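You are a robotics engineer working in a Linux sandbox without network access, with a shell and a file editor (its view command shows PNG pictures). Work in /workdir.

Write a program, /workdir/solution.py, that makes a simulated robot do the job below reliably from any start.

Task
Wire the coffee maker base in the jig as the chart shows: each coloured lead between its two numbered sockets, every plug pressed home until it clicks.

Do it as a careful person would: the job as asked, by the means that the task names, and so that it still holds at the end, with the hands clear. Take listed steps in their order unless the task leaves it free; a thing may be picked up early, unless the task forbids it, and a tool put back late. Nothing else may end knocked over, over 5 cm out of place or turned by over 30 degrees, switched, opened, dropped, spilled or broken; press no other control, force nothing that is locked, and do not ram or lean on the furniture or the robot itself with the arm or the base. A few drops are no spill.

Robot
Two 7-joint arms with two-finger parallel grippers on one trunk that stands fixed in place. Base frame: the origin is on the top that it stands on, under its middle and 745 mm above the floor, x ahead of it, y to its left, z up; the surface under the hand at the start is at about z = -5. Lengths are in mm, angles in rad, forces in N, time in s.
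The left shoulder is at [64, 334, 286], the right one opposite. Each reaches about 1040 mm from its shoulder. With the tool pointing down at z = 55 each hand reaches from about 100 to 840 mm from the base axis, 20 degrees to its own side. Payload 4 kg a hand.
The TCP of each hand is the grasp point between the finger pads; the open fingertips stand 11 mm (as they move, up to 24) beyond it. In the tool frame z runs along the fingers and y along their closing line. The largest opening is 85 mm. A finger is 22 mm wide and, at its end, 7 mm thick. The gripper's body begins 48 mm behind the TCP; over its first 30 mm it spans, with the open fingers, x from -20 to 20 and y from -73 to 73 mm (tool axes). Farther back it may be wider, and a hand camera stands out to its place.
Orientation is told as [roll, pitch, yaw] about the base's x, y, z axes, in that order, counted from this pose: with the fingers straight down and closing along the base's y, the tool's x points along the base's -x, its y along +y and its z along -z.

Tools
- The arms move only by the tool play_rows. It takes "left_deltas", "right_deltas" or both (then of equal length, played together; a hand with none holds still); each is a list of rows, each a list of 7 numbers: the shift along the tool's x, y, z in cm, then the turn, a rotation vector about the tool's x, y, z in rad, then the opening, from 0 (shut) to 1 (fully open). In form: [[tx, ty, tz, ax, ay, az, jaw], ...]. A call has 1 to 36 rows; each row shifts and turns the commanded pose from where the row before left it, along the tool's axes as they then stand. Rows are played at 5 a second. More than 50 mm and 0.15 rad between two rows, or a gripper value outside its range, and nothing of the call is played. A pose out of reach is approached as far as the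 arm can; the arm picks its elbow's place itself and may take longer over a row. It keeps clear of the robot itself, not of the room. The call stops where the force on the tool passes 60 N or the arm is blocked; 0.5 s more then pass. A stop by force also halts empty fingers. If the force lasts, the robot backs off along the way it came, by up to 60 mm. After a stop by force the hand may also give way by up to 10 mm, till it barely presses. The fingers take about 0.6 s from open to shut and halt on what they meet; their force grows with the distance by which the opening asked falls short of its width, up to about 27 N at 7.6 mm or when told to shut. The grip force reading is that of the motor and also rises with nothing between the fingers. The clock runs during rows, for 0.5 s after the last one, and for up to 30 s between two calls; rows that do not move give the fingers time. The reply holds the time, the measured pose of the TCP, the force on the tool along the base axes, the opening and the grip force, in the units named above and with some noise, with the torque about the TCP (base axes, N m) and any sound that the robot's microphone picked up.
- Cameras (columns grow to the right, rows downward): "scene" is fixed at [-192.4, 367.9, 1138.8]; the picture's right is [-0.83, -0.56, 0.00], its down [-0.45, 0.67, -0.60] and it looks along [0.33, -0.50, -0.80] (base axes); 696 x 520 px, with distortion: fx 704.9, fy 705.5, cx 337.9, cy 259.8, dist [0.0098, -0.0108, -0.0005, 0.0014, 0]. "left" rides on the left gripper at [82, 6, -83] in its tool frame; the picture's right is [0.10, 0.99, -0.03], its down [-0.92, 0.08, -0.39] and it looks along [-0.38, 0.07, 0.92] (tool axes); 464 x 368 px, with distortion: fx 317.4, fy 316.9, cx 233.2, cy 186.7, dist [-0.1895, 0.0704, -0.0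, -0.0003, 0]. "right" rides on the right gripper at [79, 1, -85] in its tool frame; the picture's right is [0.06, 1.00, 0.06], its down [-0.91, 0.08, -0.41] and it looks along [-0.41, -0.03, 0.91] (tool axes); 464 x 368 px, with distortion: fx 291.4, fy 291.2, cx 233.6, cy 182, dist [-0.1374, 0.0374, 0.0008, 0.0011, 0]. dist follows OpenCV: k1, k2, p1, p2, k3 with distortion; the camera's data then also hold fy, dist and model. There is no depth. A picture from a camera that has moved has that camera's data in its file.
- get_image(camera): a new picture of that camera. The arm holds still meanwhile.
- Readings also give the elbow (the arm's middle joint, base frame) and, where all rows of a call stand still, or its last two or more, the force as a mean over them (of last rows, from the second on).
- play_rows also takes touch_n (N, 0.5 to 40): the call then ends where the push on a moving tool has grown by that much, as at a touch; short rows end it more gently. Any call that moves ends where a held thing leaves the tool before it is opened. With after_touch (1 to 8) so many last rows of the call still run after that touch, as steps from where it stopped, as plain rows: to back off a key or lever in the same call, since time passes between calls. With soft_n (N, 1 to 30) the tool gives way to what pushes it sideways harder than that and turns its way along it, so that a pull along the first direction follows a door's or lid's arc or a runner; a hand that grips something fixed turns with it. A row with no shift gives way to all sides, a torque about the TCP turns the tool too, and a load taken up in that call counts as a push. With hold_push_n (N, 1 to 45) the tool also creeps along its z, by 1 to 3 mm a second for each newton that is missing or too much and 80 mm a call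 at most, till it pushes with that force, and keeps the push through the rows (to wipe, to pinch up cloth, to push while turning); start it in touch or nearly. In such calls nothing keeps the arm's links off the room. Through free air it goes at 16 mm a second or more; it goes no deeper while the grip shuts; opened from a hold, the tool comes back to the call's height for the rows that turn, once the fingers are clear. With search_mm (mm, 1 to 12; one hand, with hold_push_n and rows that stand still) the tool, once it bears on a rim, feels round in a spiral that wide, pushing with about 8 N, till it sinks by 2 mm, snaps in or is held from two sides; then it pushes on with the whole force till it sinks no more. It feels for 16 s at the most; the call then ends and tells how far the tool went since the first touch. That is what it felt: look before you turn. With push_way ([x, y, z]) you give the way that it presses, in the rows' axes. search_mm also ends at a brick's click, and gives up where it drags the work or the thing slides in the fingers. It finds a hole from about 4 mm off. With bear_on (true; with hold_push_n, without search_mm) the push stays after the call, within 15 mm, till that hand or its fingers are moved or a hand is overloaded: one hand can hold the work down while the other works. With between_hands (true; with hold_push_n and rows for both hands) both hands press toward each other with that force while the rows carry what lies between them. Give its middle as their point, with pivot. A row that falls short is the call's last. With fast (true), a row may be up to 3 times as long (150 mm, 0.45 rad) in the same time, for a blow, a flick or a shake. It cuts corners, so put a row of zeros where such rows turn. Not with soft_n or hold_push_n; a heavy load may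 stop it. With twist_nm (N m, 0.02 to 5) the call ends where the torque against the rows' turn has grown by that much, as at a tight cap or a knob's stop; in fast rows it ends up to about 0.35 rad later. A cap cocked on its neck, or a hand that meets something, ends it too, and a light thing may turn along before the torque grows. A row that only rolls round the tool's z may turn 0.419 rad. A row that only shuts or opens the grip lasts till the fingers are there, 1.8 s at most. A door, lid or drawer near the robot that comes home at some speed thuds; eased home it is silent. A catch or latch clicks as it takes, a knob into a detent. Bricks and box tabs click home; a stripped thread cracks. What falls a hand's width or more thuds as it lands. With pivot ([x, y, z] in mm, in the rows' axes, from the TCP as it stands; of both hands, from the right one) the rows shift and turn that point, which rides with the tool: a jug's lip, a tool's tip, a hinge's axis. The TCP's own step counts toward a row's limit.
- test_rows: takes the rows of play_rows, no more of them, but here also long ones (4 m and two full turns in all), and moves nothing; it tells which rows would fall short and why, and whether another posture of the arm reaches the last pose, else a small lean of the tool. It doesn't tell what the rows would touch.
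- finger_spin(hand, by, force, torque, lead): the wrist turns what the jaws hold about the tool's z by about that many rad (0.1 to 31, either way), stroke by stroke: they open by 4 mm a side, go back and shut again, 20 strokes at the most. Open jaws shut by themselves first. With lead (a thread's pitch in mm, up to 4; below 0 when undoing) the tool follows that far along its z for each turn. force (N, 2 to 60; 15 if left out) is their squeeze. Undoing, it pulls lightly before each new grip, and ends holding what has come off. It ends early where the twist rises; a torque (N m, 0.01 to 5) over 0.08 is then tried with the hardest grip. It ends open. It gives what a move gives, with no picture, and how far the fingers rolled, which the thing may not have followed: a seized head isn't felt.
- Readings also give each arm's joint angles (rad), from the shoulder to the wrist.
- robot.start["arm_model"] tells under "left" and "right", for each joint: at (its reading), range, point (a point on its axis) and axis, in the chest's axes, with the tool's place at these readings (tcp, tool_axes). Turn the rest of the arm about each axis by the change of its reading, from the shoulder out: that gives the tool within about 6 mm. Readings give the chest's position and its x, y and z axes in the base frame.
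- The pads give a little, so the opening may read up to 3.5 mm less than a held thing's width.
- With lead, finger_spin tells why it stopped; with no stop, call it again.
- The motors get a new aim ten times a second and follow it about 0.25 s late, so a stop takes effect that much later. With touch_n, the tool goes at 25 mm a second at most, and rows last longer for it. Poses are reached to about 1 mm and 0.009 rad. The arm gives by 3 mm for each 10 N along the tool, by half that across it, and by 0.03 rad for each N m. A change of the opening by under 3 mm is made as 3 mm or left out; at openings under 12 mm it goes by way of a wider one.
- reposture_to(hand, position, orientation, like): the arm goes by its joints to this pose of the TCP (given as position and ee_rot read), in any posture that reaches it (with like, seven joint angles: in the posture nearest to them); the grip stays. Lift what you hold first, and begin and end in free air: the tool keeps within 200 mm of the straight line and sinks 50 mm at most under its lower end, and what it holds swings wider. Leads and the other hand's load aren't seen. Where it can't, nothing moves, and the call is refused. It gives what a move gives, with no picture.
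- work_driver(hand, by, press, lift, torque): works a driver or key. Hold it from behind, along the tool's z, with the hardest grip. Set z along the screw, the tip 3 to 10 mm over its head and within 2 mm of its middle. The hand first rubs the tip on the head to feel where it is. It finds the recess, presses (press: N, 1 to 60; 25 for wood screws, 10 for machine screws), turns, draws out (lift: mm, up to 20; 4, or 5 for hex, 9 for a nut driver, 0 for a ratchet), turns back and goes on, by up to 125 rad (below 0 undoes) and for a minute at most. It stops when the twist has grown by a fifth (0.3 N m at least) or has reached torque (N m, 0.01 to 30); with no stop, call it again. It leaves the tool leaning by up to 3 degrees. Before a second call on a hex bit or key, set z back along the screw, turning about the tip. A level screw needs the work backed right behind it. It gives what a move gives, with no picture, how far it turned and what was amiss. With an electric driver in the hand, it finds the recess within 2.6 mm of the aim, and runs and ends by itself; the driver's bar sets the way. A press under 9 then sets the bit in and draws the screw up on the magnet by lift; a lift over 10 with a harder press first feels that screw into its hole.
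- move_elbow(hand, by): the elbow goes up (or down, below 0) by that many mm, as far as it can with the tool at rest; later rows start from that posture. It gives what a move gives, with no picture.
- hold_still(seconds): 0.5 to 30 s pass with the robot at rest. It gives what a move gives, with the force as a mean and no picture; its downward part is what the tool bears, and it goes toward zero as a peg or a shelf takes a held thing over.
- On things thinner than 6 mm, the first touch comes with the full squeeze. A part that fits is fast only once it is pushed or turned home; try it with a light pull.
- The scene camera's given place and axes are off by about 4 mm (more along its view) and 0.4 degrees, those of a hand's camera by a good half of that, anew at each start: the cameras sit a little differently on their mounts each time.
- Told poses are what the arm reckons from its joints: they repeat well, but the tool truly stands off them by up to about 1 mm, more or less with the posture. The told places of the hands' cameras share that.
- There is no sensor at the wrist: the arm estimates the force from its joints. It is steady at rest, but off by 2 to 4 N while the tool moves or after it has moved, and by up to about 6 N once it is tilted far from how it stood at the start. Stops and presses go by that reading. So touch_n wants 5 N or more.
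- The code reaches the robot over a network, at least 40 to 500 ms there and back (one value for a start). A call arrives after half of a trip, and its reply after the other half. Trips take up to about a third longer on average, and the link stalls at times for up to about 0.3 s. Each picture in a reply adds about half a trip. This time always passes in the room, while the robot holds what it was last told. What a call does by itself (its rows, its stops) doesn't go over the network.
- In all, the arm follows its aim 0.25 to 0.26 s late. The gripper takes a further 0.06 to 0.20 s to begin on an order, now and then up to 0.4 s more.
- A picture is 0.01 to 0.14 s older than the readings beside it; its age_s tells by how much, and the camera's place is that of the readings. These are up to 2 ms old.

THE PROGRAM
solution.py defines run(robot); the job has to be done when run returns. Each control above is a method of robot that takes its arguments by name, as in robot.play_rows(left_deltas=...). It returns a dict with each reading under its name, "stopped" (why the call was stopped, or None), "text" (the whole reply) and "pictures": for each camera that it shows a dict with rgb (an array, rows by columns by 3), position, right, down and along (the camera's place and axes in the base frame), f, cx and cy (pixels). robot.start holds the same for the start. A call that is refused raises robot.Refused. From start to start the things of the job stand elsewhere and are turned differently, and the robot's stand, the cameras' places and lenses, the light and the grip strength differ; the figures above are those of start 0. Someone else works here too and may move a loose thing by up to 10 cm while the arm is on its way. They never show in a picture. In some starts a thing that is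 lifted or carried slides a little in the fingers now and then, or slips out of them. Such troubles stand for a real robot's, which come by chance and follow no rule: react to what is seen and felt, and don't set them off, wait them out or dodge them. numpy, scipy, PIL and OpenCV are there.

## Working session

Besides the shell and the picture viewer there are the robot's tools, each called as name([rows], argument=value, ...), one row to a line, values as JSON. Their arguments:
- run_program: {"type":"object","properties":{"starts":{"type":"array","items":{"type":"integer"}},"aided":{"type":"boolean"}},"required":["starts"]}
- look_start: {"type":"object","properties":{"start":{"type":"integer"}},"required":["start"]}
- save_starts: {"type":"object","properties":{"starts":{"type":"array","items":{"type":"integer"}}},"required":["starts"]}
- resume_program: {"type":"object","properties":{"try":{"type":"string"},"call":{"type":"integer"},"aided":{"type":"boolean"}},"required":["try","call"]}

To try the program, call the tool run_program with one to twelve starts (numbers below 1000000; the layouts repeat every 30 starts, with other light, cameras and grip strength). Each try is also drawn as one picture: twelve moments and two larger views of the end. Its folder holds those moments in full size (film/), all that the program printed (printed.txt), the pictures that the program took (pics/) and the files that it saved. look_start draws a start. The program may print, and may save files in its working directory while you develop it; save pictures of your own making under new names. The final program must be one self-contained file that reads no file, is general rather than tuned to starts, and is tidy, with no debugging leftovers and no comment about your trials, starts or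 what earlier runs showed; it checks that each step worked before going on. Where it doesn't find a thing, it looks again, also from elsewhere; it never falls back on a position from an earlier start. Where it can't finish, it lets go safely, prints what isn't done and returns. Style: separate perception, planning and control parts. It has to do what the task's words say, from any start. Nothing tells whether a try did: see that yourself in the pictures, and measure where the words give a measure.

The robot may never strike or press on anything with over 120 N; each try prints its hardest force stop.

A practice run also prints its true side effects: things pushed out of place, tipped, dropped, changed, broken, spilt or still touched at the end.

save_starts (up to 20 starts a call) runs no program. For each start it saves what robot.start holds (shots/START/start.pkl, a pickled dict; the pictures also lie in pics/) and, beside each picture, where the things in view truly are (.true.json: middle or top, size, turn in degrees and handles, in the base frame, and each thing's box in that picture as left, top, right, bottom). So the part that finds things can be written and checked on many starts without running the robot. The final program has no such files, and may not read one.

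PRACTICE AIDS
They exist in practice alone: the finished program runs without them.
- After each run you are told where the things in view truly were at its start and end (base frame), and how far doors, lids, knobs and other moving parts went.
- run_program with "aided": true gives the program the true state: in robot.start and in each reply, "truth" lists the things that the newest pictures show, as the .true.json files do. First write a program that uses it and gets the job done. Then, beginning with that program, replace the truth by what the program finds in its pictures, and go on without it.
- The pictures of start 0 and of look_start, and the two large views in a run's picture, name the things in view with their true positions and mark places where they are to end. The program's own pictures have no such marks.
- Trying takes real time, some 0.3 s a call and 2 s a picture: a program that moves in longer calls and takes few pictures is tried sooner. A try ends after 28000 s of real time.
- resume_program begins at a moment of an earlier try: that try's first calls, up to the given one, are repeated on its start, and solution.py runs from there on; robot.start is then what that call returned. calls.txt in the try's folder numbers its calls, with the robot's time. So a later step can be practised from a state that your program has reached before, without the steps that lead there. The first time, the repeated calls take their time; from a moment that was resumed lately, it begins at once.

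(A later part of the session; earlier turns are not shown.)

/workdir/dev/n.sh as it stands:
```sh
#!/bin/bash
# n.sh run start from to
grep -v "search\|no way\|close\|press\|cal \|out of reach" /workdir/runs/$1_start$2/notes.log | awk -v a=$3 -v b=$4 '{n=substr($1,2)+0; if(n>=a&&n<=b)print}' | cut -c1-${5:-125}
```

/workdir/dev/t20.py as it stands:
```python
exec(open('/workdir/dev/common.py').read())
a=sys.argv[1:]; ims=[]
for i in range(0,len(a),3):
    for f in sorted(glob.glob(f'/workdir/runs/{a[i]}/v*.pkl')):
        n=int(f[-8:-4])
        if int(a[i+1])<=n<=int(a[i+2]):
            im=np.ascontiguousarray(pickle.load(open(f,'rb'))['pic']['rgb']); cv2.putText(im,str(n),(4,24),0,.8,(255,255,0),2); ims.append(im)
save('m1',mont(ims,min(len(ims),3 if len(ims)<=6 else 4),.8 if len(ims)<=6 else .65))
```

```bash
cd /workdir && dev/n.sh 017 17 255 400 200
```

```text
#261 measure right 4 0.17 0.14 3.85 err[0.53 0.23 0.22] yaw-6 tilt88/90
#262 MOVE blue 15.7 r x75>0 h50 x t0/0 turn-90 s20 to[67.7 180.3]
#265 entry (0.08 0.69 [-0.08 0.03 -0.14] 0.03) err[0.53 0.22 0.21] yaw-6 tilt88/90
#269 grip 0.00 13.86 [2.6 2.6 0.7] [85.3] err[1.5 1.2 0.2] yaw-4 tilt88/90
#271 SETBACK the fingers missed a blue plug
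#283 measure right 4 0.22 0.18 4.00 err[0.56 -0.64 0.59] yaw6 tilt92/90
#286 MOVE blue 15.9 l x74>0 h47 x t0/0 turn-90 s20 to[67.9 180.5]
#289 entry (0.16 1.00 [-0.75 0.69 0.65] 0.04) err[0.56 -0.65 0.59] yaw6 tilt92/90
#293 grip 0.00 13.86 [-1.4 -0.5 0.5] [89.3] err[1.6 0.3 0.6] yaw8 tilt92/90
#295 SETBACK the fingers missed a blue plug
#307 measure left 4 0.21 0.19 3.82 err[-0.74 0.31 0.17] yaw-4 tilt89/90
#310 MOVE blue 18.5 r x73>0 h60 x t0/0 turn-75 s20 to[66.5 179.0]
#313 entry (0.17 0.68 [-0.53 0.53 -0.46] 0.07) err[-0.74 0.30 0.17] yaw-4 tilt89/90
#317 grip 0.00 13.86 [1.7 0.1 1.0] [95.7] err[-0.74 0.30 0.17] yaw-5 tilt89/90
#319 SETBACK the fingers missed a blue plug
#331 measure right 4 0.23 0.19 3.90 err[0.70 -0.72 0.51] yaw7 tilt92/90
#334 MOVE blue 18.3 l x73>0 h46 x t14/14 turn-90 s21 to[68.1 180.6]
#337 entry (0.21 1.00 [-0.41 0.57 0.60] 0.10) err[0.70 -0.73 0.51] yaw7 tilt92/90
#341 grip 0.40 13.86 [-0.30 0.30 -0.10] [95.9] err[0.70 -0.73 0.51] yaw6 tilt92/90
#346 laid err[0.5 0.9 -5.8] yaw-88 tilt92/166
#365 measure right 5 0.30 0.06 4.00 err[0.63 -0.58 0.42] yaw-0 tilt98/98
#366 MOVE blue 11.6 r x64>0 h-45 x t38/60 turn76
#369 entry (0.37 1.00 [1.1 -0.4 -1.7] 0.02) err[0.62 -0.58 0.41] yaw-0 tilt98/98
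#373 grip 14.10 13.86 [1.3 1.5 2.4] [95.4] err[0.62 0.42 0.41] yaw1 tilt98/97
#378 aim -0.10 False err[0.36 -0.44 -0.27] yaw1 tilt0/1
#382 probe [0.00 0.00 -0.21] [0.3 -0.2 -10.6] [0.7 0.5 1.9] err[0.45 -0.35 0.07] yaw1 tilt0/1
#383 in err[0.13 -0.12 0.79] yaw1 tilt0/1
#396 SETBACK a blue plug is no longer where it was
```

```bash
cd /workdir && python dev/t20.py 017_start17 360 420 && grep -n "^#3[6-9][0-9] \|^#40[0-9] " runs/017_start17/calls.log | cut -c1-200 | sed 's/ q\[.*\]//' | head -60
```

```text
360:#360 912s t=714.1 test_rows right 24  
361:#361 916s t=722.6 play_rows right 33  p[323.5, 12.8, 124.5] F[0.9, 1.4, -1.3] w13.2
362:#362 917s t=722.6 get_image None 0 {'camera': 'right'} 
363:#363 919s t=722.6 test_rows right 10  
364:#364 921s t=727.4 play_rows right 11  p[352.6, 61.8, 127.2] F[1.6, 0.9, -0.2] w13.2
365:#365 922s t=727.4 get_image None 0 {'camera': 'right'} 
366:#366 937s t=727.4 test_rows right 26  
367:#367 938s t=739.1 play_rows right 6  p[367.3, 48.4, 115.2] F[2.0, 2.7, 2.4] w27.9
368:#368 940s t=740.8 play_rows right 5  p[367.2, 48.7, 64.9] F[3.8, 1.3, 0.5] w27.9
369:#369 941s t=740.8 get_image None 0 {'camera': 'right'} 
370:#370 944s t=742.9 play_rows right 4 {'touch_n': 10.0} p[367.1, 48.4, 53.1] F[2.0, 2.2, 1.3] w27.9
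371:#371 947s t=745.0 play_rows right 7 {'touch_n': 10.0} p[367.2, 48.1, 44.2] F[1.2, 2.3, 1.8] w27.9
372:#372 950s t=746.6 play_rows right 4 {'touch_n': 10.0} p[367.5, 48.5, 39.3] F[1.0, 1.4, 2.2] w27.9
373:#373 953s t=748.1 play_rows right 2  p[367.7, 48.5, 39.5] F[1.3, 1.5, 2.4] w14.1
374:#374 954s t=748.1 test_rows right 19  
375:#375 960s t=751.1 play_rows right 10 {'touch_n': 13.0} p[366.8, 49.2, 75.7] F[3.3, 2.4, 0.4] w14.1
376:#376 976s t=759.1 play_rows right 36 {'touch_n': 13.0} p[379.9, 26.7, 72.8] F[-1.0, 1.2, 2.3] w14.1
377:#377 978s t=760.3 play_rows right 2 {'touch_n': 13.0} p[380.6, 26.3, 71.9] F[0.0, 0.8, 0.9] w14.1
378:#378 979s t=760.3 get_image None 0 {'camera': 'right'} 
379:#379 983s t=762.6 play_rows right 6 {'touch_n': 10.0} p[380.7, 26.1, 54.2] F[-1.1, 0.9, 2.4] w14.1
380:#380 985s t=764.0 play_rows right 3 {'touch_n': 10.0} p[380.5, 26.6, 49.6] F[1.3, 1.8, 1.3] w14.1
381:#381 987s t=765.3 play_rows right 3 {'touch_n': 10.0} p[380.8, 26.6, 47.2] F[0.6, 0.5, 1.2] w14.1
382:#382 993s t=768.5 play_rows right 15 {'touch_n': 10.0} p[380.8, 26.3, 35.1] F[0.7, 0.5, 1.9] w14.1 ['stops so far: 1, the hardest at 60 N', "stopped i
383:#383 995s t=769.5 play_rows right 1  p[381.4, 25.7, 35.3] F[-0.3, 1.7, 0.8] w14.1
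384:#384 998s t=771.3 play_rows right 2  p[381.5, 25.6, 35.3] F[-0.2, 1.7, 0.9] w22.1
385:#385 1002s t=773.2 play_rows right 6  p[381.2, 25.1, 111.7] F[0.3, 1.6, 1.7] w22.5
386:#386 1027s t=773.2 test_rows right 32  
387:#387 1035s t=786.9 play_rows right 20  p[232.4, -669.7, 379.3] F[1.4, 0.2, -0.3] w22.5
388:#388 1036s t=786.9 test_rows left 15  
389:#389 1040s t=789.9 play_rows left 10  p[340.3, 73.2, 130.7] F[-1.0, 0.0, -1.1] w13.2
390:#390 1041s t=789.9 get_image None 0 {'camera': 'left'} 
391:#391 1042s t=789.9 test_rows left 14  
392:#392 1049s t=794.9 play_rows left 18  p[331.5, 80.4, 121.3] F[0.6, -0.4, -1.1] w13.2
393:#393 1050s t=794.9 get_image None 0 {'camera': 'left'} 
394:#394 1050s t=794.9 test_rows left 11  
395:#395 1055s t=799.0 play_rows left 14  p[277.0, 49.6, 122.2] F[1.2, 0.6, -0.3] w13.2
396:#396 1056s t=799.0 get_image None 0 {'camera': 'left'} 
397:#397 1057s t=799.0 test_rows left 7  
398:#398 1061s t=802.4 play_rows left 10  p[295.2, 25.4, 204.3] F[-0.6, 0.3, -1.3] w13.2
399:#399 1062s t=802.4 get_image None 0 {'camera': 'left'} 
400:#400 1062s t=802.4 test_rows left 6  
401:#401 1066s t=805.9 play_rows left 10  p[247.3, -73.7, 145.9] F[0.8, -0.4, 0.5] w13.2
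402:#402 1067s t=805.9 get_image None 0 {'camera': 'left'} 
403:#403 1068s t=805.9 test_rows left 15  
404:#404 1075s t=811.5 play_rows left 21  p[244.6, 10.7, 165.0] F[1.0, -2.6, -1.5] w13.2
405:#405 1076s t=811.5 get_image None 0 {'camera': 'left'} 
406:#406 1077s t=811.5 test_rows left 12  
407:#407 1081s t=814.5 play_rows left 8  p[329.4, -226.9, 185.7] F[0.3, 0.4, -0.3] w13.2
408:#408 1082s t=814.5 get_image None 0 {'camera': 'left'} 
409:#409 1083s t=814.5 test_rows left 14  
```

View /workdir/dev/m1.png

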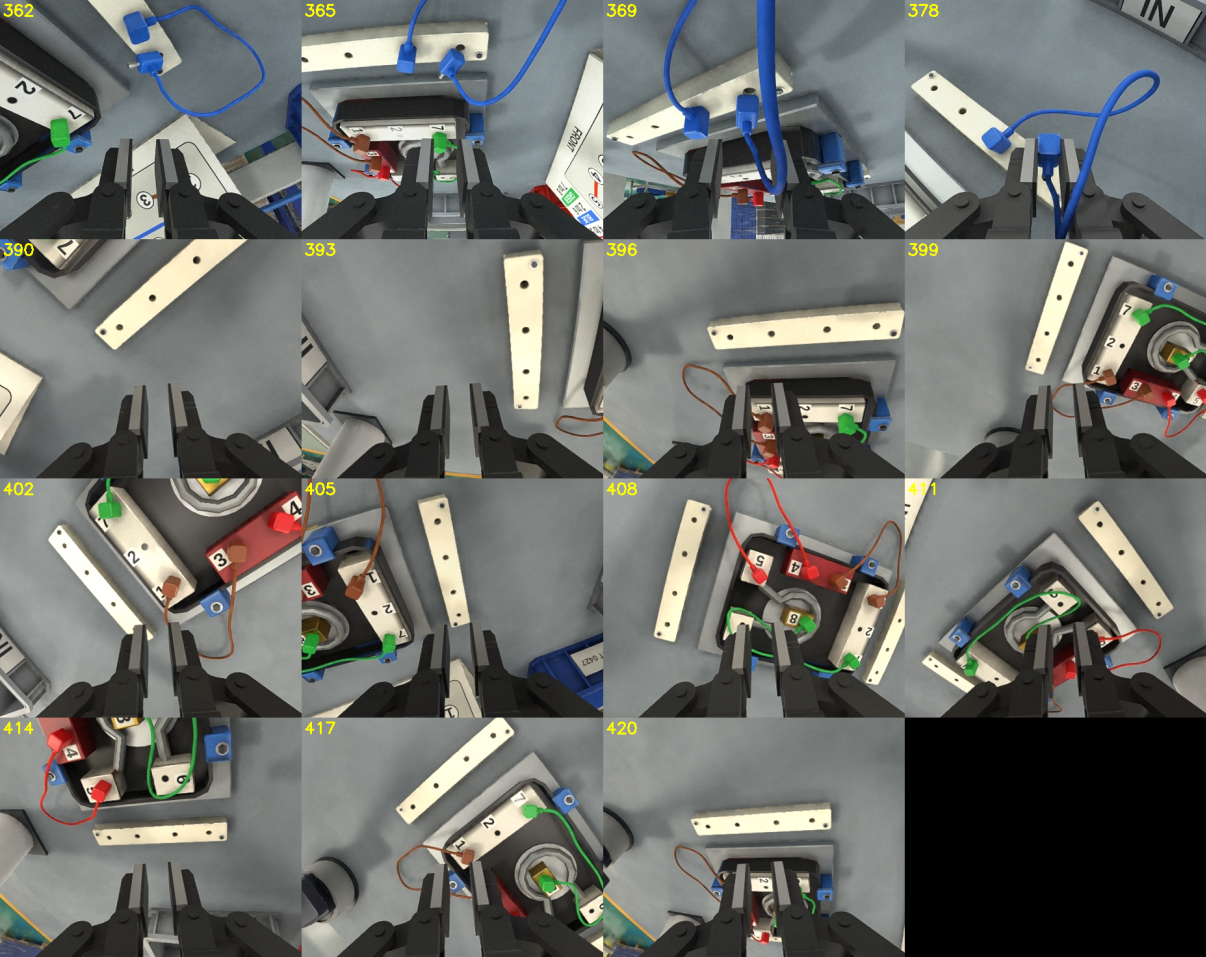

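```bash
cd /workdir && python dev/t20.py 017_start12 232 300 && dev/n.sh 017 12 235 305 200;  grep "no way" runs/017_start12/notes.log | sed -n 1,40p | cut -c1-150
```

```text
#240 measure right 4 0.19 0.16 3.70 err[0.13 -0.49 0.10] yaw-2 tilt89/90
#241 MOVE brown 14.3 r x-18>0 h86 x t0/0 turn-15 s21 to[-25.3 174.3]
#244 entry (0.01 0.64 [0.01 0.00 0.01] 0.00) err[0.14 -0.48 0.10] yaw-2 tilt89/90
#248 grip 1.10 14.24 [-0.4 0.5 1.2] [90.7] err[-2.9 -0.5 -0.9] yaw7 tilt89/84
#253 laid err[-4.9 0.7 -1.0] yaw-35 tilt89/97
#267 measure right 4 0.19 0.20 3.80 err[-0.67 0.20 -0.03] yaw-3 tilt89/90
#268 MOVE brown 14.9 r x-8>0 h80 x t0/0 turn-15 s13 to[-25.1 175.3]
#271 entry (0.06 0.68 [-0.07 -0.00 0.24] 0.01) err[-0.66 0.21 -0.03] yaw-3 tilt89/90
#275 grip 0.40 14.24 [1.0 1.5 1.6] [90.0] err[0.34 0.21 -0.03] yaw4 tilt89/88
#280 laid err[-1.5 2.2 -0.5] yaw-18 tilt89/93
#294 measure right 4 0.23 0.19 3.78 err[-0.30 -0.02 0.08] yaw-1 tilt90/90
#295 MOVE brown 14.3 r x-5>0 h83 x t0/0 turn-15 s21 to[-25.3 174.7]
#298 entry (0.05 0.63 [-0.15 -0.25 0.13] 0.02) err[-0.29 -0.02 0.08] yaw-1 tilt90/90
#302 grip 0.00 14.24 [0.0 1.2 1.6] [90.7] err[-0.29 -0.02 0.08] yaw-1 tilt90/90
#304 SETBACK the fingers missed a brown plug
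```

View /workdir/dev/m1.png

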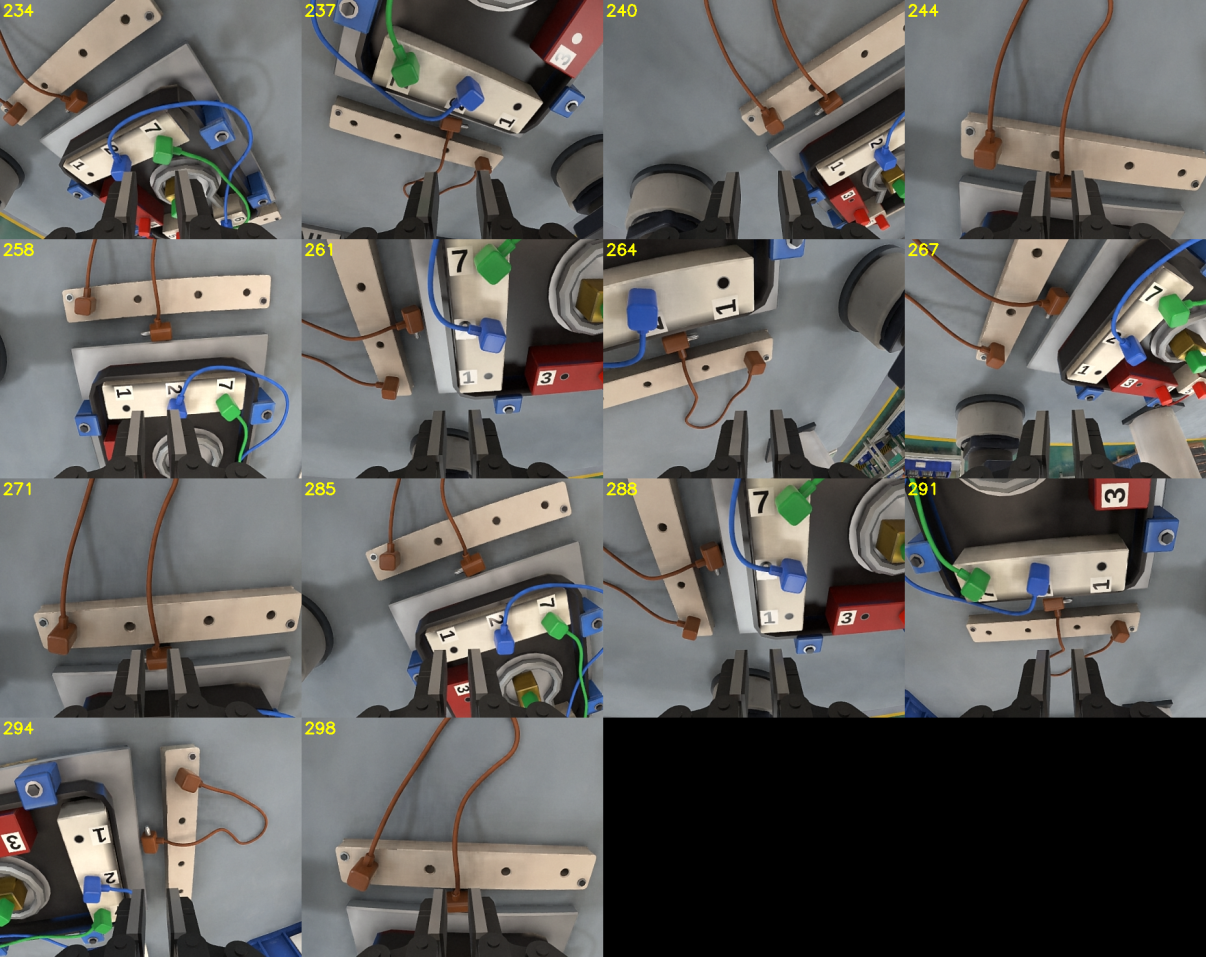

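```bash
cd /workdir && for s in 30 35 36 7 8 39 19; do echo "== $s"; grep "MOVE\|SETB\|EXC" runs/017_start$s/notes.log | awk 'NR>6' | sed 's/MOVE //; s/SETBACK/!/' | cut -c1-75; done; cat src/50_motion.py
```

```text
== 30
#238 brown 2.6 l x-88>3 h150 x t3/0 turn28
#286 brown 14.4 l x-14>0 h132 x t0/0 turn0 s21 to[-22.9 165.7]
#313 brown 7.6 l x-18>0 h165 y t52/40 turn39
#341 brown 1.8 l x74>1 h135 x t8/0 turn-40
== 35
#238 green 22.7 r x74>0 h56 x t14/14 turn120 s36 to[-37.0 -167.5]
#266 green 17.4 r x-29>8 h15 y t34/60 turn-59
#293 green 5.2 r x25>7 h-90 x t10/10 turn-104
== 36
#307 red 16.4 r x-9>0 h-32 y t14/14 turn90 s28 to[67.5 -165.3]
#311 ! a red plug seems to have been moved
#324 red 16.8 r x-9>0 h164 y t14/14 turn-75 s28 to[120.7 -209.1]
#352 red 13.2 r x114>0 h178 y t0/0 turn0 s20 to[123.9 -235.1]
#379 red 13.4 r x111>0 h178 y t0/0 turn15 s22 to[123.8 -235.1]
#406 red 14.0 r x112>0 h173 x t0/0 turn-60 s20 to[122.9 -235.0]
#433 red 7.8 r x125>0 h-75 y t54/40 turn117
#467 red 4.1 l x75>5 h-105 x t19/0 turn-3
#518 red 6.8 l x-73>4 h-120 y t20/20 turn-58
== 7
#255 green 26.3 r x61>0 h-94 y t0/0 turn-135 s100 to[80.9 -174.8]
#286 green 20.8 r x53>0 h4 x t14/14 turn15 s3 to[133.4 -204.6]
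#320 green 19.3 r x124>0 h-159 x t20/20 turn-30 s28 to[180.9 -307.5]
#347 green 31.7 r x176>0 h3 y t0/0 turn-30 s92 to[74.2 -284.5]
#373 green 17.0 r x97>8 h30 y t32/60 turn29
#406 green 6.9 r x44>0 h15 y t18/40 turn-39
#431 green 4.1 r x26>7 h-75 x t0/0 turn-90
== 8
#244 red 24.3 l x-82>0 h-17 y t29/29 turn-45 s36 to[-122.4 -165.7]
#273 red 18.5 r x-123>0 h-119 y t32/32 turn15 s36 to[-133.5 -170.4]
#303 red 16.7 r x-147>0 h-109 y t32/32 turn-15 s13 to[-134.1 -171.8]
#333 red 19.2 r x-140>0 h-150 x t30/60 turn77
#361 ! a red plug is no longer where it was
#383 red 18.5 r x83>5 h-75 x t42/50 turn11
#387 ! a red plug seems to have been moved
#400 red 15.8 r x81>4 h-150 y t20/50 turn-65
#441 ! a red plug is no longer where it was
#489 ! a red plug is no longer where it was
#504 ! a red plug is no longer where it was
#528 red 24.2 l x-6>0 h-106 x t0/0 turn-75 s4 to[123.0 65.6]
#532 ! a red plug seems to have been moved
#541 ! a red plug is no longer where it was
#571 red 14.7 r x36>0 h18 x t14/14 turn-60 s4 to[38.3 -174.8]
#601 red 14.5 r x49>0 h23 x t40/40 turn-45 s12 to[53.9 -174.8]
#637 ! a red plug is no longer where it was
#656 red 8.2 r x107>0 h-135 x t19/40 turn9
#684 red 5.1 r x70>5 h-105 x t33/30 turn41
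== 39
#279 red 20.8 l x-50>0 h124 x t0/0 turn-120 s12 to[35.4 -178.8]
#288 ! the fingers missed a red plug
#301 red 23.8 l x-56>0 h145 x t0/0 turn-105 s36 to[66.6 -181.2]
#330 red 8.9 r x73>0 h-135 y t61/30 turn79
#358 red 3.6 l x-68>4 h-150 x t10/10 turn-18
#391 red 22.7 l x-0>0 h165 x t0/0 turn30 s28 to[126.8 -115.6]
#420 red 5.5 r x120>0 h165 y t46/20 turn-4
#445 red 4.2 r x68>5 h-105 x t20/20 turn91
== 19
#229 red 22.7 l x-25>0 h148 x t14/14 turn60 s44 to[72.2 -182.1]
#237 ! the fingers missed a red plug
#250 red 21.1 l x-29>0 h135 x t14/14 turn45 s60 to[70.2 -180.7]
#278 red 20.5 r x58>0 h172 x t0/0 turn45 s52 to[124.3 -235.2]
#304 red 17.0 r x130>0 h176 x t0/0 turn30 s60 to[125.1 -235.2]
#330 red 16.7 r x117>5 h-150 y t42/60 turn13
#377 ! the right hand didn't arrive (out of reach)
#388 ! a red plug is no longer where it was
#422 red 12.8 r x-4>0 h0 y t18/40 turn-9
#453 red 5.3 r x75>4 h-120 x t21/0 turn-125
# =============================================================================
# Planning
# =============================================================================

TRAVEL_HEIGHT = 95.0  # of the fingertips over the bench: above plugs and cords


class Reach:
    """What one arm can do, judged from the place of its wrist with the elbow up. Takes many poses at once."""

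    def __init__(self, model, chest):
        points = chest.outward(model["point"])
        self.shoulder = np.array([*points[0, :2], points[1, 2]])
        self.upper, self.fore = norm(points[3] - points[1]), norm(points[5] - points[3])
        self.hand = norm(chest.outward(model["tcp"]) - points[5])
        self.near, self.far = (self.span(bend) for bend in (model["range"][3][1], 0.25))
        self.max_bend, self.max_spin = model["range"][5][1], model["range"][6][1]
        self.turn_sign = float(np.sign(model["axis"][0][2]))
        self.spin_sign = np.sign(np.dot(model["axis"][6], model["tool_axes"][2]))

    def span(self, bend):
        return np.sqrt(self.upper ** 2 + self.fore ** 2 + 2 * self.upper * self.fore * np.cos(bend))

    def wrist(self, p, pointing):
        return p - self.hand * pointing

    def elbow(self, wrist):
        span = np.clip(norm(wrist - self.shoulder), self.near, self.far)[..., None]
        out = unit(wrist - self.shoulder)
        along = (self.upper ** 2 - self.fore ** 2 + span ** 2) / (2 * span)
        return self.shoulder + along * out + np.sqrt(self.upper ** 2 - along ** 2) * unit(UP - out * out[..., 2:])

    def neutral(self, p, pointing):
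        """The tool's axes with the last joint at the middle of its range."""
        return swing(-UP, pointing) @ rot_z(heading(self.wrist(p, pointing) - self.shoulder) + np.pi) @ TOOL_DOWN

    def spin(self, p, R):
        local = np.swapaxes(self.neutral(p, R[..., 2]), -1, -2) @ R
        return np.arctan2(local[..., 1, 0], local[..., 0, 0])

    def turn(self, start_p, start_R, p, R):
        """How far the tool turns about the vertical between two poses, with the last joint within its range."""
        ends = [heading(self.wrist(p, R[..., 2]) - self.shoulder) - self.spin(p, R)
                for p, R in ((start_p, start_R), (p, R))]
        return ends[1] - ends[0]

    def slack(self, p, R):
        """Roughly how many mm a pose lies within the arm's limits."""
        wrist = self.wrist(p, R[..., 2])
        span = norm(wrist - self.shoulder)
        bend = np.arccos(np.clip(np.sum(unit(wrist - self.elbow(wrist)) * R[..., 2], -1), -1, 1))
        return np.min([span - self.near, self.far - span, norm((wrist - self.shoulder)[..., :2]) - 190,
                       wrist[..., 0] - self.shoulder[0] + 60, 200 * (self.max_bend - bend),
                       100 * (self.max_spin - 0.1 - np.abs(self.spin(p, R)))], 0)

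    def lean(self, p, pointing):
        """The nearest way to point that keeps the wrist within reach."""
        for _ in range(12):
            out = self.wrist(p, pointing) - self.shoulder
            pointing = unit(p - self.shoulder - unit(out) * np.clip(norm(out), self.near + 8, self.far)[..., None])
        return pointing


class Space:
    """The solid things that one arm has to keep clear of."""

    def __init__(self, reach, bench, work, room):
        self.reach, self.bench, self.work, self.room = reach, bench, work, room

    def distance(self, points):
        """Distance from the nearest solid; true up to 60 mm."""
        flat = points.reshape(-1, 3)
        best = flat[:, 2] - self.bench
        for solids, chosen in ((self.work, np.flatnonzero(best < 140)), (self.room, np.arange(len(flat)))):
            if len(chosen):
                part = flat[chosen]
                middle = part.mean(0)
                extent = norm(part - middle).max() + 60
                for solid in solids:
                    if solid.distance(middle) < extent:
                        best[chosen] = np.minimum(best[chosen], solid.distance(part))
        return best.reshape(points.shape[:-1])

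    def clearance(self, p, R):
        """Free space round the hand, behind the fingers, and round the forearm."""
        wrist = self.reach.wrist(p, R[..., 2])[..., None, :]
        forearm = wrist + (self.reach.elbow(wrist) - wrist) * np.array([[0.25], [0.5], [0.75], [1.0]])
        centres = np.concatenate([placed(HAND_BALLS[:, :3], p, R), forearm], -2)
        return (self.distance(centres) - np.r_[HAND_BALLS[:, 3], [50.0] * 4]).min(-1)

    def headroom(self, p, R, opening):
        """How far the whole hand is over the travel height."""
        fingers = placed(finger_points(opening, opening), p, R)[..., 2].min(-1)
        hand = (placed(HAND_BALLS[:, :3], p, R)[..., 2] - HAND_BALLS[:, 3]).min(-1)
        return np.minimum(fingers, hand) - self.bench - TRAVEL_HEIGHT

    def travel_clearance(self, p, R, opening):
        tips = np.array([(0, side * (opening / 2 + 4), fingertip_reach(opening) - 8) for side in (-1, 1)])
        return np.minimum(self.clearance(p, R), self.distance(placed(tips, p, R)).min(-1) - 15)

    def above(self, pose, opening, extra=0.0):
        """The pose lifted to the travel height."""
        return pose.shifted(UP * max(0.0, extra - self.headroom(pose.p, pose.R, opening)))


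def routes(space, start, spin, goal, opening, extra=0.0, turn=None):
    """Ways through free air from start to goal, the best first: pairs of poses and the last joint's final spin.

    With turn, only ways that turn the tool about the vertical by that much are given.
    """
    reach = space.reach
    first = spin + wrap(reach.spin(start.p, start.R) - spin)
    last = reach.spin(goal.p, goal.R)
    needed = min(8.0, *(space.travel_clearance(end.p, end.R, opening) - 2 for end in (start, goal)))
    tilt = rot_vector(swing(start.R[:, 2], goal.R[:, 2]))
    for final in (last, last - np.copysign(2 * np.pi, last)):
        if abs(final) > reach.max_spin + 0.6:
            continue
        for back, up in ((0, 0), (30, 20), (-30, 20), (70, 40), (-70, 40), (120, 80), (-120, 80), (40, 200)):
            length = norm(goal.p - start.p) + 2 * np.hypot(back, up)
            t = np.linspace(0, 1, int(max(length / 25, (abs(final - first) + norm(tilt)) / 0.2)) + 2)[:, None]
            p = start.p + t * (goal.p - start.p) + np.sin(np.pi * t) * (-back, 0, up)
            pointing = reach.lean(p, rot(t * tilt) @ start.R[:, 2])
            R = reach.neutral(p, pointing) @ rot_z(first + t[:, 0] * (final - first))
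            R[0], R[-1] = start.R, goal.R
            p[1:-1, 2] += np.maximum(0, extra - space.headroom(p, R, opening))[1:-1]
            if turn is not None and abs(rot_vector(R[1:] @ np.swapaxes(R[:-1], 1, 2))[:, 2].sum() - turn) > np.pi:
                break
            if space.travel_clearance(p, R, opening).min() >= needed:
                yield [Pose(*pair) for pair in zip(p[1:], R[1:])], final
                break


def viewpoints(space, jig, start, spin, view, target, ranges, earlier, opening, turned=False):
    """Tool poses from which the hand's camera sees a target, the best first.

    They are near the start and look from other sides than the earlier views did; with turned,
    they also differ from these in the tool's axes, which shows how the camera is mounted.
    """
    camera = view.tool.inverse() @ view.pose
    leans = [np.eye(3)] + [rot(tilt * level(way)) for tilt in (0.3, 0.55) for way in np.arange(8) * np.pi / 4]
    axes = (np.array(leans)[:, None] @ rot_z(np.arange(12) * np.pi / 6) @ TOOL_DOWN).reshape(-1, 3, 3)
    axes = np.r_[axes, [start.R]]
    sights = [(0, -0.1, 1)] if turned else [(0, 0, 1), (0, -0.28, 1), (-0.35, -0.1, 1), (0.35, -0.1, 1)]
    spots = camera.outward(np.concatenate([unit(sights) * distance for distance in ranges]))
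    R = np.repeat(axes, len(spots), 0)
    p = target - (spots @ np.swapaxes(axes, 1, 2)).reshape(-1, 3)
    keep = (space.reach.slack(p, R) > 12) & (space.headroom(p, R, opening) > 0)
    p, R = p[keep], R[keep]
    eye = p + R @ camera.p
    sight = unit(eye - target)
    around = target + 8 * level(np.arange(8) * np.pi / 4) + 4 * UP
    cost = (norm(p - start.p) / 250 + np.abs(space.reach.spin(p, R) - spin) * 0.35
            + norm(R[..., 2] - start.R[:, 2]) * 0.5 + (1 + R[:, 2, 2]) * 3 + norm(eye - target) / 70
            + 12 * np.maximum(0, 0.75 - sight[:, 2]) + 10 * jig.hides(eye[:, None], around[None]).mean(-1)
            + np.maximum(0, 40 - space.reach.slack(p, R)) / 40)
    for other in earlier:
        cost += 4 * np.maximum(0, 1 - norm(sight - unit(other.pose.p - target)) / 0.8) ** 1.5
        if turned:
            cost += 5 * np.maximum(0, 1 - norm(R[..., 0] - other.tool.R[:, 0]) / 1.5)
    if not earlier:
        cost += 8 * (1 - sight[:, 2])
    cost[space.travel_clearance(p, R, opening) < 18] = np.inf
    while len(cost) and np.isfinite(cost.min()):
        best = cost.argmin()
        yield Pose(p[best], R[best])
        cost[(norm(p - p[best]) < 60) & (norm((R - R[best]).reshape(-1, 9)) < 0.6)] = np.inf
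```

```bash
cd /workdir && cat src/70_arm.py src/30_view.py src/35_plugs.py
```

```text
# =============================================================================
# Control
# =============================================================================

MAX_OPENING = 85.0
TOUCH, PROBE, PUSH, HARDEST = 10.0, 28.0, 40.0, 50.0  # forces: to notice a thing, to try a socket, to push a plug home


class Setback(Exception):
    """A step didn't work out."""


class Link:
    """The robot's controls, with the newest readings and a count of the clicks heard."""

    def __init__(self, robot):
        self.robot = robot
        self.readings = dict(robot.start)
        self.sounds = []  #D
        self.clicks = 0

    def call(self, control, **arguments):
        try:
            reply = getattr(self.robot, control)(**arguments)
        except self.robot.Refused as refusal:
            raise Setback(f"{control} was refused: {refusal}") from refusal
        self.readings.update(reply)
        self.sounds += [line for line in reply["text"].splitlines() if line.startswith("heard")]  #D
        self.clicks += any(line.startswith("heard") and ("snap" in line or "click" in line)
                           for line in reply["text"].splitlines())
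        return reply


def rows_through(start, poses, opening):
    """The rows that take a hand's aim from start through the poses."""
    rows = []
    for pose in poses:
        step = start.inverse() @ pose
        rows.append([*(step.p / 10).tolist(), *rot_vector(step.R).tolist(), float(opening) / MAX_OPENING])
        start = pose
    return rows


def paced(start, poses, step, turn):
    """Poses along the same way, at most step and turn apart, and slower at both ends."""
    knots = [start, *poses]
    marks = np.cumsum([0] + [max(norm(b.p - a.p) / step, a.angle_to(b) / turn, 1e-6) for a, b in zip(knots, poses)])
    speeds = np.ones(int(np.ceil(marks[-1])) + 1)
    speeds[[0, -1]] = 0.65, 0.35
    result = []
    for mark in np.cumsum(speeds) / speeds.sum() * marks[-1]:
        i = min(np.searchsorted(marks, mark) - 1, len(poses) - 1)
        part = (mark - marks[i]) / (marks[i + 1] - marks[i])
        whole = knots[i].inverse() @ knots[i + 1]
        result.append(knots[i] @ Pose(part * whole.p, rot(part * rot_vector(whole.R))))
    return result


class Arm:
    """One arm, with its gripper and camera."""

    def __init__(self, link, side):
        self.link, self.side = link, side
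        chest = Pose(link.readings["chest position"], np.transpose(link.readings["chest axes"]))
        self.reach = Reach(link.readings["arm_model"][side], chest)
        self.mount = Mount()
        self.aim = self.pose
        self.opening = min(self.width, MAX_OPENING)
        self.free_moves = 0
        self.view = View(link.robot.start["pictures"][side], self.mount, self.pose, self.width)

    def reading(self, name):
        return np.array(self.link.readings[f"{self.side}_{name}"], float)

    @property
    def pose(self):
        turn = Rotation.from_euler("xyz", self.reading("ee_rot")).as_matrix()
        return Pose(self.reading("position"), turn @ TOOL_DOWN)

    @property
    def width(self):
        return float(self.reading("width"))

    @property
    def force(self):
        return self.reading("ft_force")

    @property
    def spin(self):
        return float(self.reach.spin_sign * self.reading("joint angles")[6])

    @property
    def wound_up(self):
        joints = self.reading("joint angles")
        return max(abs(joints[2]), abs(joints[4])) > 1.4

    def look(self):
        reply = self.link.call("get_image", camera=self.side)
        self.view = View(reply["pictures"][self.side], self.mount, self.pose, self.width)
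        return self.view

    def can_follow(self, *legs):
        """Whether the robot finds all of these ways, one after the other, within the arm's reach."""
        stride = 1 + sum(map(len, legs)) // (36 - len(legs))
        rows = rows_through(self.aim, [pose for leg in legs for pose in leg[::-stride][::-1]], self.opening)
        try:
            return "every row is in reach" in self.link.call("test_rows", **{f"{self.side}_deltas": rows})["text"]
        except Setback:
            return False

    def play(self, poses, **options):
        """Takes the aim through the poses, one to a row. Returns why the robot stopped early, or None."""
        for first in range(0, len(poses), 36):
            part = poses[first:first + 36]
            rows = rows_through(self.aim, part, self.opening)
            reply = self.link.call("play_rows", **{f"{self.side}_deltas": rows}, **options)
            row = re.search(r"stopped in row (\d+).*on the row's line", reply["text"])
            if row:
                way = [self.aim, *part][:int(row[1]) + 1]
                along = next((unit(way[-1].p - pose.p) for pose in way[::-1] if norm(way[-1].p - pose.p) > 0.01), UP)
                self.aim = way[-1].shifted(along * ((self.pose.p - way[-1].p) @ along))
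            else:
                self.aim = self.pose if reply["stopped"] or "now the measured" in reply["text"] else part[-1]
            if reply["stopped"]:
                return reply["stopped"]
        return None

    def follow(self, poses, step=45.0, turn=0.14, **options):
        """Moves through free air, and checks that the hand arrived."""
        stopped = self.play(paced(self.aim, poses, step, turn) + [poses[-1]], **options)
        if stopped or norm(self.pose.p - self.aim.p) > 9 or self.pose.angle_to(self.aim) > 0.06:
            self.aim, self.free_moves = self.pose, 0
            raise Setback(f"the {self.side} hand didn't arrive ({stopped or 'out of reach'})")
        self.free_moves += 1
        miss = self.aim.inverse() @ self.pose
        self.aim = self.aim.nudged(np.r_[miss.p, rot_vector(miss.R)] * max(1 / self.free_moves, 0.1))

    def unwind(self, goal):
        """Goes to a pose by the joints, into the plain posture with the elbow up."""
        turn = self.reach.turn_sign * heading(goal.p - self.reach.shoulder)
        self.link.call("reposture_to", hand=self.side, position=goal.p.tolist(), like=[turn, 0.4, 0, 1.4, 0, 1.3, 0],
                       orientation=Rotation.from_matrix(goal.R @ TOOL_DOWN).as_euler("xyz").tolist())
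        self.aim, self.free_moves = self.pose, 0

    def feel(self, by, force, step=1.5):
        """Shifts the hand until the push on it has grown by force. Returns whether it met something."""
        count = int(norm(by) / step) + 1
        return bool(self.play([self.aim.shifted(by * (i + 1) / count) for i in range(count)], touch_n=force))

    def close_in(self, goal, way, distances):
        """Comes toward a goal from the side way, taking a better aim at each of the distances from it.

        Returns whether it met something.
        """
        trim = np.zeros(3)
        for distance in distances:
            if self.feel(goal + distance * way + trim - self.aim.p, TOUCH, 3.0 if distance > 5 else 1.5):
                return True
            miss = goal - self.pose.p
            miss -= way * (miss @ way)
            trim += np.clip(0.7 * miss, -1.5, 1.5)
            note('  close', distance, miss)  #D
        return False

    def grip(self, opening):
        self.opening = opening
        self.play([self.aim] * 2)


# =============================================================================
# Perception
# =============================================================================

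class Mount:
    """How a hand camera truly sits, as a twist away from its told place, and how it shows colours."""

    def __init__(self):
        self.twist = np.zeros(6)
        self.doubt = np.inf
        self.cast, self.hue_shift = np.ones(3), 0.0


class View:
    """One picture of a hand camera, with the hand's state when it was taken."""

    def __init__(self, picture, mount, tool, opening):
        self.rgb = np.ascontiguousarray(picture["rgb"], np.uint8)
        self.size = np.array(self.rgb.shape[1::-1])
        self.focal = np.array([picture["f"], picture.get("fy", picture["f"])], float)
        self.centre = np.array([picture["cx"], picture["cy"]], float)
        self.lens = np.array(picture.get("dist", np.zeros(5)), float)
        u, _, v = np.linalg.svd(np.array([picture[k] for k in ("right", "down", "along")], float).T)
        self.told = Pose(picture["position"], u @ v)
        self.mount, self.tool, self.opening = mount, tool, opening
        self.sockets, self.covers = {}, {}
        self.update()

    def update(self):
        """Takes over the newest estimate of the mount."""
        self.pose = self.told.nudged(self.mount.twist)
        self.__dict__.pop("unhidden", None)

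    def pixels(self, local):
        """Pixels of points in the camera's own frame."""
        k1, k2, p1, p2, k3 = self.lens
        flat = np.clip(local[..., :2] / np.maximum(local[..., 2:], 1e-3), -1.5, 1.5)
        x, y = flat[..., 0], flat[..., 1]
        r2 = x * x + y * y
        gain = 1 + r2 * (k1 + r2 * (k2 + r2 * k3))
        bent = np.stack([x * gain + 2 * p1 * x * y + p2 * (r2 + 2 * x * x),
                         y * gain + 2 * p2 * x * y + p1 * (r2 + 2 * y * y)], -1)
        return np.where(r2[..., None] < 1.7, bent, 2 * flat) * self.focal + self.centre

    def project(self, points):
        return self.pixels(self.pose.inward(points))

    def rays(self, pixels):
        flat = ((np.asarray(pixels, float) - self.centre) / self.focal).reshape(-1, 1, 2)
        flat = cv2.undistortPointsIter(flat, np.eye(3), self.lens, None, None, (3, 30, 1e-8))
        local = np.c_[flat.reshape(-1, 2), np.ones(len(flat))]
        return unit(local @ self.pose.R.T).reshape(np.shape(pixels)[:-1] + (3,))

    def on_plane(self, pixels, point, normal=UP):
        rays = self.rays(pixels)
        return self.pose.p + rays * (np.dot(point - self.pose.p, normal) / (rays @ normal))[..., None]

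    def mm_per_pixel(self, point):
        return norm(point - self.pose.p) / self.focal[0]

    def silhouette(self, boxes, grown):
        mask = np.zeros(self.rgb.shape[:2], np.float32)
        for box in boxes:
            outline = self.project(box.pose.outward(CORNERS * (box.half + grown)))
            cv2.fillConvexPoly(mask, cv2.convexHull(np.round(outline).astype(np.int32)), 1)
        return mask

    def unhidden(self):
        """1 where the hand's own fingers don't cover the picture."""
        return 1 - self.silhouette(finger_boxes(self.tool, self.opening), 0.7)

    def shows(self, points):
        return sample(self.unhidden, self.project(points)) > 0.99


def sample(image, pixels):
    """Interpolated values of an image; 0 outside it."""
    flat = np.asarray(pixels, np.float32).reshape(-1, 2)
    grid = np.resize(flat, (len(flat) // 512 + 1, 512, 2))
    values = cv2.remap(image, grid, None, cv2.INTER_LINEAR)
    values = values.reshape((-1,) + image.shape[2:])[:len(flat)]
    return values.reshape(np.shape(pixels)[:-1] + image.shape[2:])


def plane_grid(frame, half_x, half_y, step):
    """Points of a frame's x-y plane: rows along y, columns along x."""
    x, y = np.meshgrid(*(step * np.arange(-round(h / step), round(h / step) + 1) for h in (half_x, half_y)))
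    return frame.outward(np.stack([x, y, np.zeros_like(x)], -1))


PLUG_BALLS = np.array(  # x, y, z, radius: they fill a plug's corners and its sleeve
    [(*corner, BODY_ROUNDING) for corner in BODY_MIDDLE + CORNERS * BODY_CORE]
    + [(0, y, SLEEVE_END[2], r) for y, r in ((9.5, SLEEVE_RADIUS), (12.5, SLEEVE_RADIUS - 0.4))])


def plug_spots(view, jig, colour):
    """Pixels at the middles of the patches of a colour that could be plugs."""
    mask = np.uint8(lead_cover(view, colour) * (1 - look_alikes(view, jig, colour)) > 0.5)
    depth = cv2.GaussianBlur(cv2.distanceTransform(mask, cv2.DIST_L2, 5), (0, 0), 1.5)
    rows, cols = np.nonzero((depth > 1.8) & (depth == cv2.dilate(depth, disc(4))))
    spots, widths = [], []
    for i in np.argsort(-depth[rows, cols]):
        pixel, width = np.array([cols[i], rows[i]], float), depth[rows[i], cols[i]] + 1.5
        place = view.on_plane(pixel, jig.pose.p + 25 * UP)
        alone = all(norm(pixel - other) > 1.6 * size for other, size in widths)
        widths.append((pixel, width))
        if alone and 3.8 < width * view.mm_per_pixel(place) < 16 and np.all(np.abs(jig.pose.inward(place)) < LEAD_AREA):
            spots.append(pixel)
    return spots


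def crossing(eyes, rays):
    """The point nearest to some lines of sight, and its largest distance from them."""
    across = np.eye(3) - np.einsum("ni,nj->nij", rays, rays)
    point = np.linalg.lstsq(across.sum(0), np.einsum("nij,nj->i", across, eyes), rcond=None)[0]
    return point, norm(np.einsum("nij,nj->ni", across, point - eyes)).max()


class Outline:
    """What one picture shows of a plug near a place: lines of sight along its edge, and room for its body."""

    STEP, HALF = 0.5, 27.0

    def __init__(self, view, jig, colour, middle):
        self.eye, self.range = view.pose.p, norm(middle - view.pose.p)
        self.frame = Pose(middle, swing(view.pose.R[:, 2], unit(middle - self.eye)) @ view.pose.R)
        self.noise = 0.2 + 0.4 * view.mm_per_pixel(middle)
        grid = plane_grid(self.frame, self.HALF, self.HALF, self.STEP)
        pixels, rays = view.project(grid), unit(grid - self.eye)
        cover = sample(lead_cover(view, colour), pixels)
        strange = np.max([lead_cover(view, other) * (1 - look_alikes(view, jig, other))
                          for other in LEAD_COLOURS if other != colour], 0)
        unknown = ((sample(view.unhidden, pixels) < 0.99) | (sample(strange, pixels) > 0.5)
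                   | jig.hides(self.eye, grid - 11 * rays, 0.5))
        alike = sample(look_alikes(view, jig, colour), pixels) > 0
        self.seen = 1 - unknown[norm(grid - middle) < 12].mean()
        room = (cover > 0.5) | unknown | alike
        self.room = np.float32(ndimage.distance_transform_edt(room) - ndimage.distance_transform_edt(~room)) * self.STEP
        near_thick = cv2.dilate(np.uint8(self.room > 2.7), disc(11)) > 0
        usable = (cv2.dilate(np.uint8(unknown | alike), disc(2)) == 0) & (norm(grid - middle) < 20) & near_thick
        edges = []
        for a, b in ((np.s_[1:], np.s_[:-1]), (np.s_[:, 1:], np.s_[:, :-1])):
            edge = ((cover[a] > 0.5) != (cover[b] > 0.5)) & usable[a]
            part = (0.5 - cover[a][edge]) / (cover[b][edge] - cover[a][edge])
            edges.append(rays[a][edge] + part[:, None] * (rays[b][edge] - rays[a][edge]))
        self.rays = np.random.default_rng(0).permutation(unit(np.concatenate(edges)))

    def edge_gaps(self, p, R, scale, count):
        """By how much the lines of sight pass the surface of a plug, for many places p of its middle and axes R."""
        way = self.rays[:count] @ R
        eye = (self.eye - p)[:, None] @ R / scale
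        near = eye - way * np.sum(eye * way, -1, keepdims=True)
        corners = CORNERS * BODY_CORE
        corner = corners[np.argmax(2 * near @ corners.T + (way @ corners.T) ** 2, -1)]
        normals = unit(np.concatenate([np.cross(way[..., None, :], np.eye(3)), (
            near - corner + way * np.sum(corner * way, -1, keepdims=True))[..., None, :]], -2))
        body = (np.abs(np.sum(normals * near[..., None, :], -1)) - np.abs(normals) @ BODY_CORE).max(-1) - BODY_ROUNDING
        root = near - (SLEEVE_END - BODY_MIDDLE)[2] * (UP - way * way[..., 2:])
        axis = (0, 1, 0) - way * way[..., 1:2]
        along = root[..., 1] / np.maximum(axis[..., 1], 1e-6)
        sleeve = norm(root - np.clip(along, 0, SLEEVE_END[1] - 1.5)[..., None] * axis) - SLEEVE_RADIUS
        return np.minimum(body, sleeve) * scale

    def overhangs(self, p, R, scale):
        """How far parts of such plugs would stand out of the patch of their colour."""
        local = self.frame.inward(placed((PLUG_BALLS[:, :3] - BODY_MIDDLE) * scale, p, R))
        flat = np.clip(local[..., :2] * self.range / (self.range + local[..., 2:]), -self.HALF, self.HALF)
        return np.maximum(0, PLUG_BALLS[:, 3] * scale - sample(self.room, (flat + self.HALF) / self.STEP) - self.noise)


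def refine_poses(outlines, p, R, scale, count, widths, prior=None):
    """Improves many guesses of a plug's middle p and axes R at once. Returns them with their misfits, best first.

    An edge that is off by much more than the width of its round counts as belonging to something else.
    """
    def errors(p, R):
        edges = np.concatenate([o.edge_gaps(p, R, scale, count) / o.noise for o in outlines], -1)
        hard = [o.overhangs(p, R, scale) / o.noise * np.sqrt(count / 60) for o in outlines]
        return np.concatenate([edges, *hard] + ([prior(p, R)] if prior else []), -1), edges.shape[1]

    def moved(p, R, step):
        return p + step[..., :3], rot(step[..., 3:] / 10) @ R

    for width in widths:
        error, edges = errors(p, R)
        slopes = np.stack([(errors(*moved(p, R, 0.1 * step))[0] - error) / 0.1 for step in np.eye(6)], 1)
        weights = np.concatenate([1 / (1 + (error[:, :edges] / width) ** 2) ** 2,
                                  1 / np.sqrt(1 + (error[:, edges:] / width) ** 2)], -1)[:, None]
        curvature = (slopes * weights) @ np.swapaxes(slopes, 1, 2) + 2 * np.eye(6)
        p, R = moved(p, R, np.clip(-np.linalg.solve(curvature, (slopes * weights) @ error[..., None])[..., 0], -4, 4))
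    error, edges = errors(p, R)
    misfit = (np.sum(error[:, :edges] ** 2 / (error[:, :edges] ** 2 + 2), -1)
              + np.sum(np.sqrt(1 + error[:, edges:] ** 2) - 1, -1)) / max(edges, 1)
    order = np.argsort(misfit)
    return p[order], R[order], misfit[order]


def staying(frame, shift, turn):
    """The prior that a plug's middle and axes are those of a frame, to within a shift and a turn along its axes."""
    return lambda p, R: 3 * np.concatenate([frame.inward(p) / shift, rot_vector(frame.R.T @ R) / turn], -1)


def plug_at(colour, middle, R, scale):
    return Plug(colour, Pose(middle - R @ BODY_MIDDLE * scale, R), scale)


@dataclass
class Sighting:
    plug: Plug
    misfit: float  # about the share of the edges round it that it leaves unexplained
    lead: float  # by how much the next best way to lie fits worse
    views: float  # how many unhidden views that amounts to

    @property
    def sure(self):
        return self.misfit < 0.4 and self.lead > 0.06 and self.views > (1.5 if self.lead >= 1 else 2.4)


def fit_plug(views, jig, colour, middle):
    """The sighting of a plug near a place, however it lies; or None."""
    outlines = [Outline(view, jig, colour, middle) for view in views]
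    outlines = [outline for outline in outlines if len(outline.rays) > 40]
    if len(outlines) < 2:
        return None
    solid = np.r_[PLUG_BALLS[:, :3], [-(PIN_LENGTH - 3) * UP]] - BODY_MIDDLE

    def sunk(p, R):
        points = placed(solid * jig.scale, p, R)
        free = norm(points[:, -1, None, :2] - jig.holes()[:, :2]).min(-1) < 4
        depths = np.maximum(0, -jig.distance(points))
        depths[free, -1] = 0
        return 1.5 * depths

    R = Rotation.create_group("I").as_matrix()
    p, R, _ = refine_poses(outlines, np.tile(middle, (len(R), 1)), R, jig.scale, 30, (9, 8, 7, 6, 5, 4, 3, 3))
    R = np.concatenate([R[:6], R[0] @ Rotation.create_group("O").as_matrix()])
    p = np.concatenate([p[:6], np.tile(p[0], (24, 1))])
    p, R, _ = refine_poses(outlines, p, R, jig.scale, 60, (6, 5, 4, 3, 2, 2))
    p, R, misfit = refine_poses(outlines, p[:12], R[:12], jig.scale, 200, (2, 2, 2), sunk)
    lead = min(misfit[R[:, :, 2] @ R[0][:, 2] < 0.9], default=1.0) - misfit[0]
    seats = jig.holes() + BODY_MIDDLE * jig.scale
    seat = seats[norm(seats - p[0]).argmin()]
    if norm(seat - p[0]) < 3.5 and abs(R[0][2, 2]) > 0.97:
        upright = rot_z(heading(R[0][:, 1]) - np.pi / 2)
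        seated = refine_poses(outlines, seat[None], upright[None], jig.scale, 200, (3, 2, 2),
                              staying(Pose(seat, upright), (1.0, 1.0, 0.05), (0.002, 0.002, 1.0)))
        if seated[2][0] < misfit[0] + 0.1:
            (p, R, misfit), lead = seated, 1.0
    return Sighting(plug_at(colour, p[0], R[0], jig.scale), misfit[0], lead, sum(o.seen for o in outlines))


def follow_plug(view, jig, plug, shift, turn):
    """A known plug as one more picture shows it, if it has shifted and turned by about so much; or None."""
    outline = Outline(view, jig, plug.colour, plug.middle)
    if len(outline.rays) < 25:
        return None
    p, R, misfit = refine_poses([outline], plug.middle[None], plug.pose.R[None], plug.scale, 200, (8, 6, 4, 3, 2, 2),
                                staying(Pose(plug.middle, plug.pose.R), shift, turn))
    return Sighting(plug_at(plug.colour, p[0], R[0], plug.scale), misfit[0], 0.0, outline.seen)


def still_home(views, jig, plug):
    """Whether the pictures show a plug's colour over its socket, and not the bare socket."""
    top = plug.at(2 * BODY_MIDDLE + CORNERS * (4, 4, 0))
    shares = [sample(np.maximum(lead_cover(view, plug.colour), look_alikes(view, jig, plug.colour)),
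                     view.project(top)).mean() for view in views if view.shows(top).all()]
    bare = [find_socket(view, jig.socket(plug.socket), jig.scale, 1.5) is not None for view in views]
    return max(shares, default=1) > 0.5 and sum(bare) < 2


def find_plugs(views, jig, colour, near, within):
    """The sightings of the plugs of one colour round a place, from pictures taken from different sides; best first."""
    sights = [[(view.pose.p, ray) for ray in (view.rays(spot) for spot in plug_spots(view, jig, colour))]
              for view in views]
    places = []
    for first, second in itertools.combinations(sights, 2):
        for pair in itertools.product(first, second):
            eyes, rays = map(np.array, zip(*pair))
            place, gap = crossing(eyes, rays)
            if gap < 3 and norm(rays[0] - rays[1]) > 0.25 and norm(place - near) < within and jig.distance(place) > -1:
                places.append(place)
    fits = []
    while places:
        close = norm(np.array(places)[:, None] - places) < 12
        group = close[close.sum(0).argmax()]
        fits.append(fit_plug(views, jig, colour, np.mean(np.array(places)[group], 0)))
        places = list(np.array(places)[~group])
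    return sorted((fit for fit in fits if fit), key=lambda fit: fit.misfit)
```

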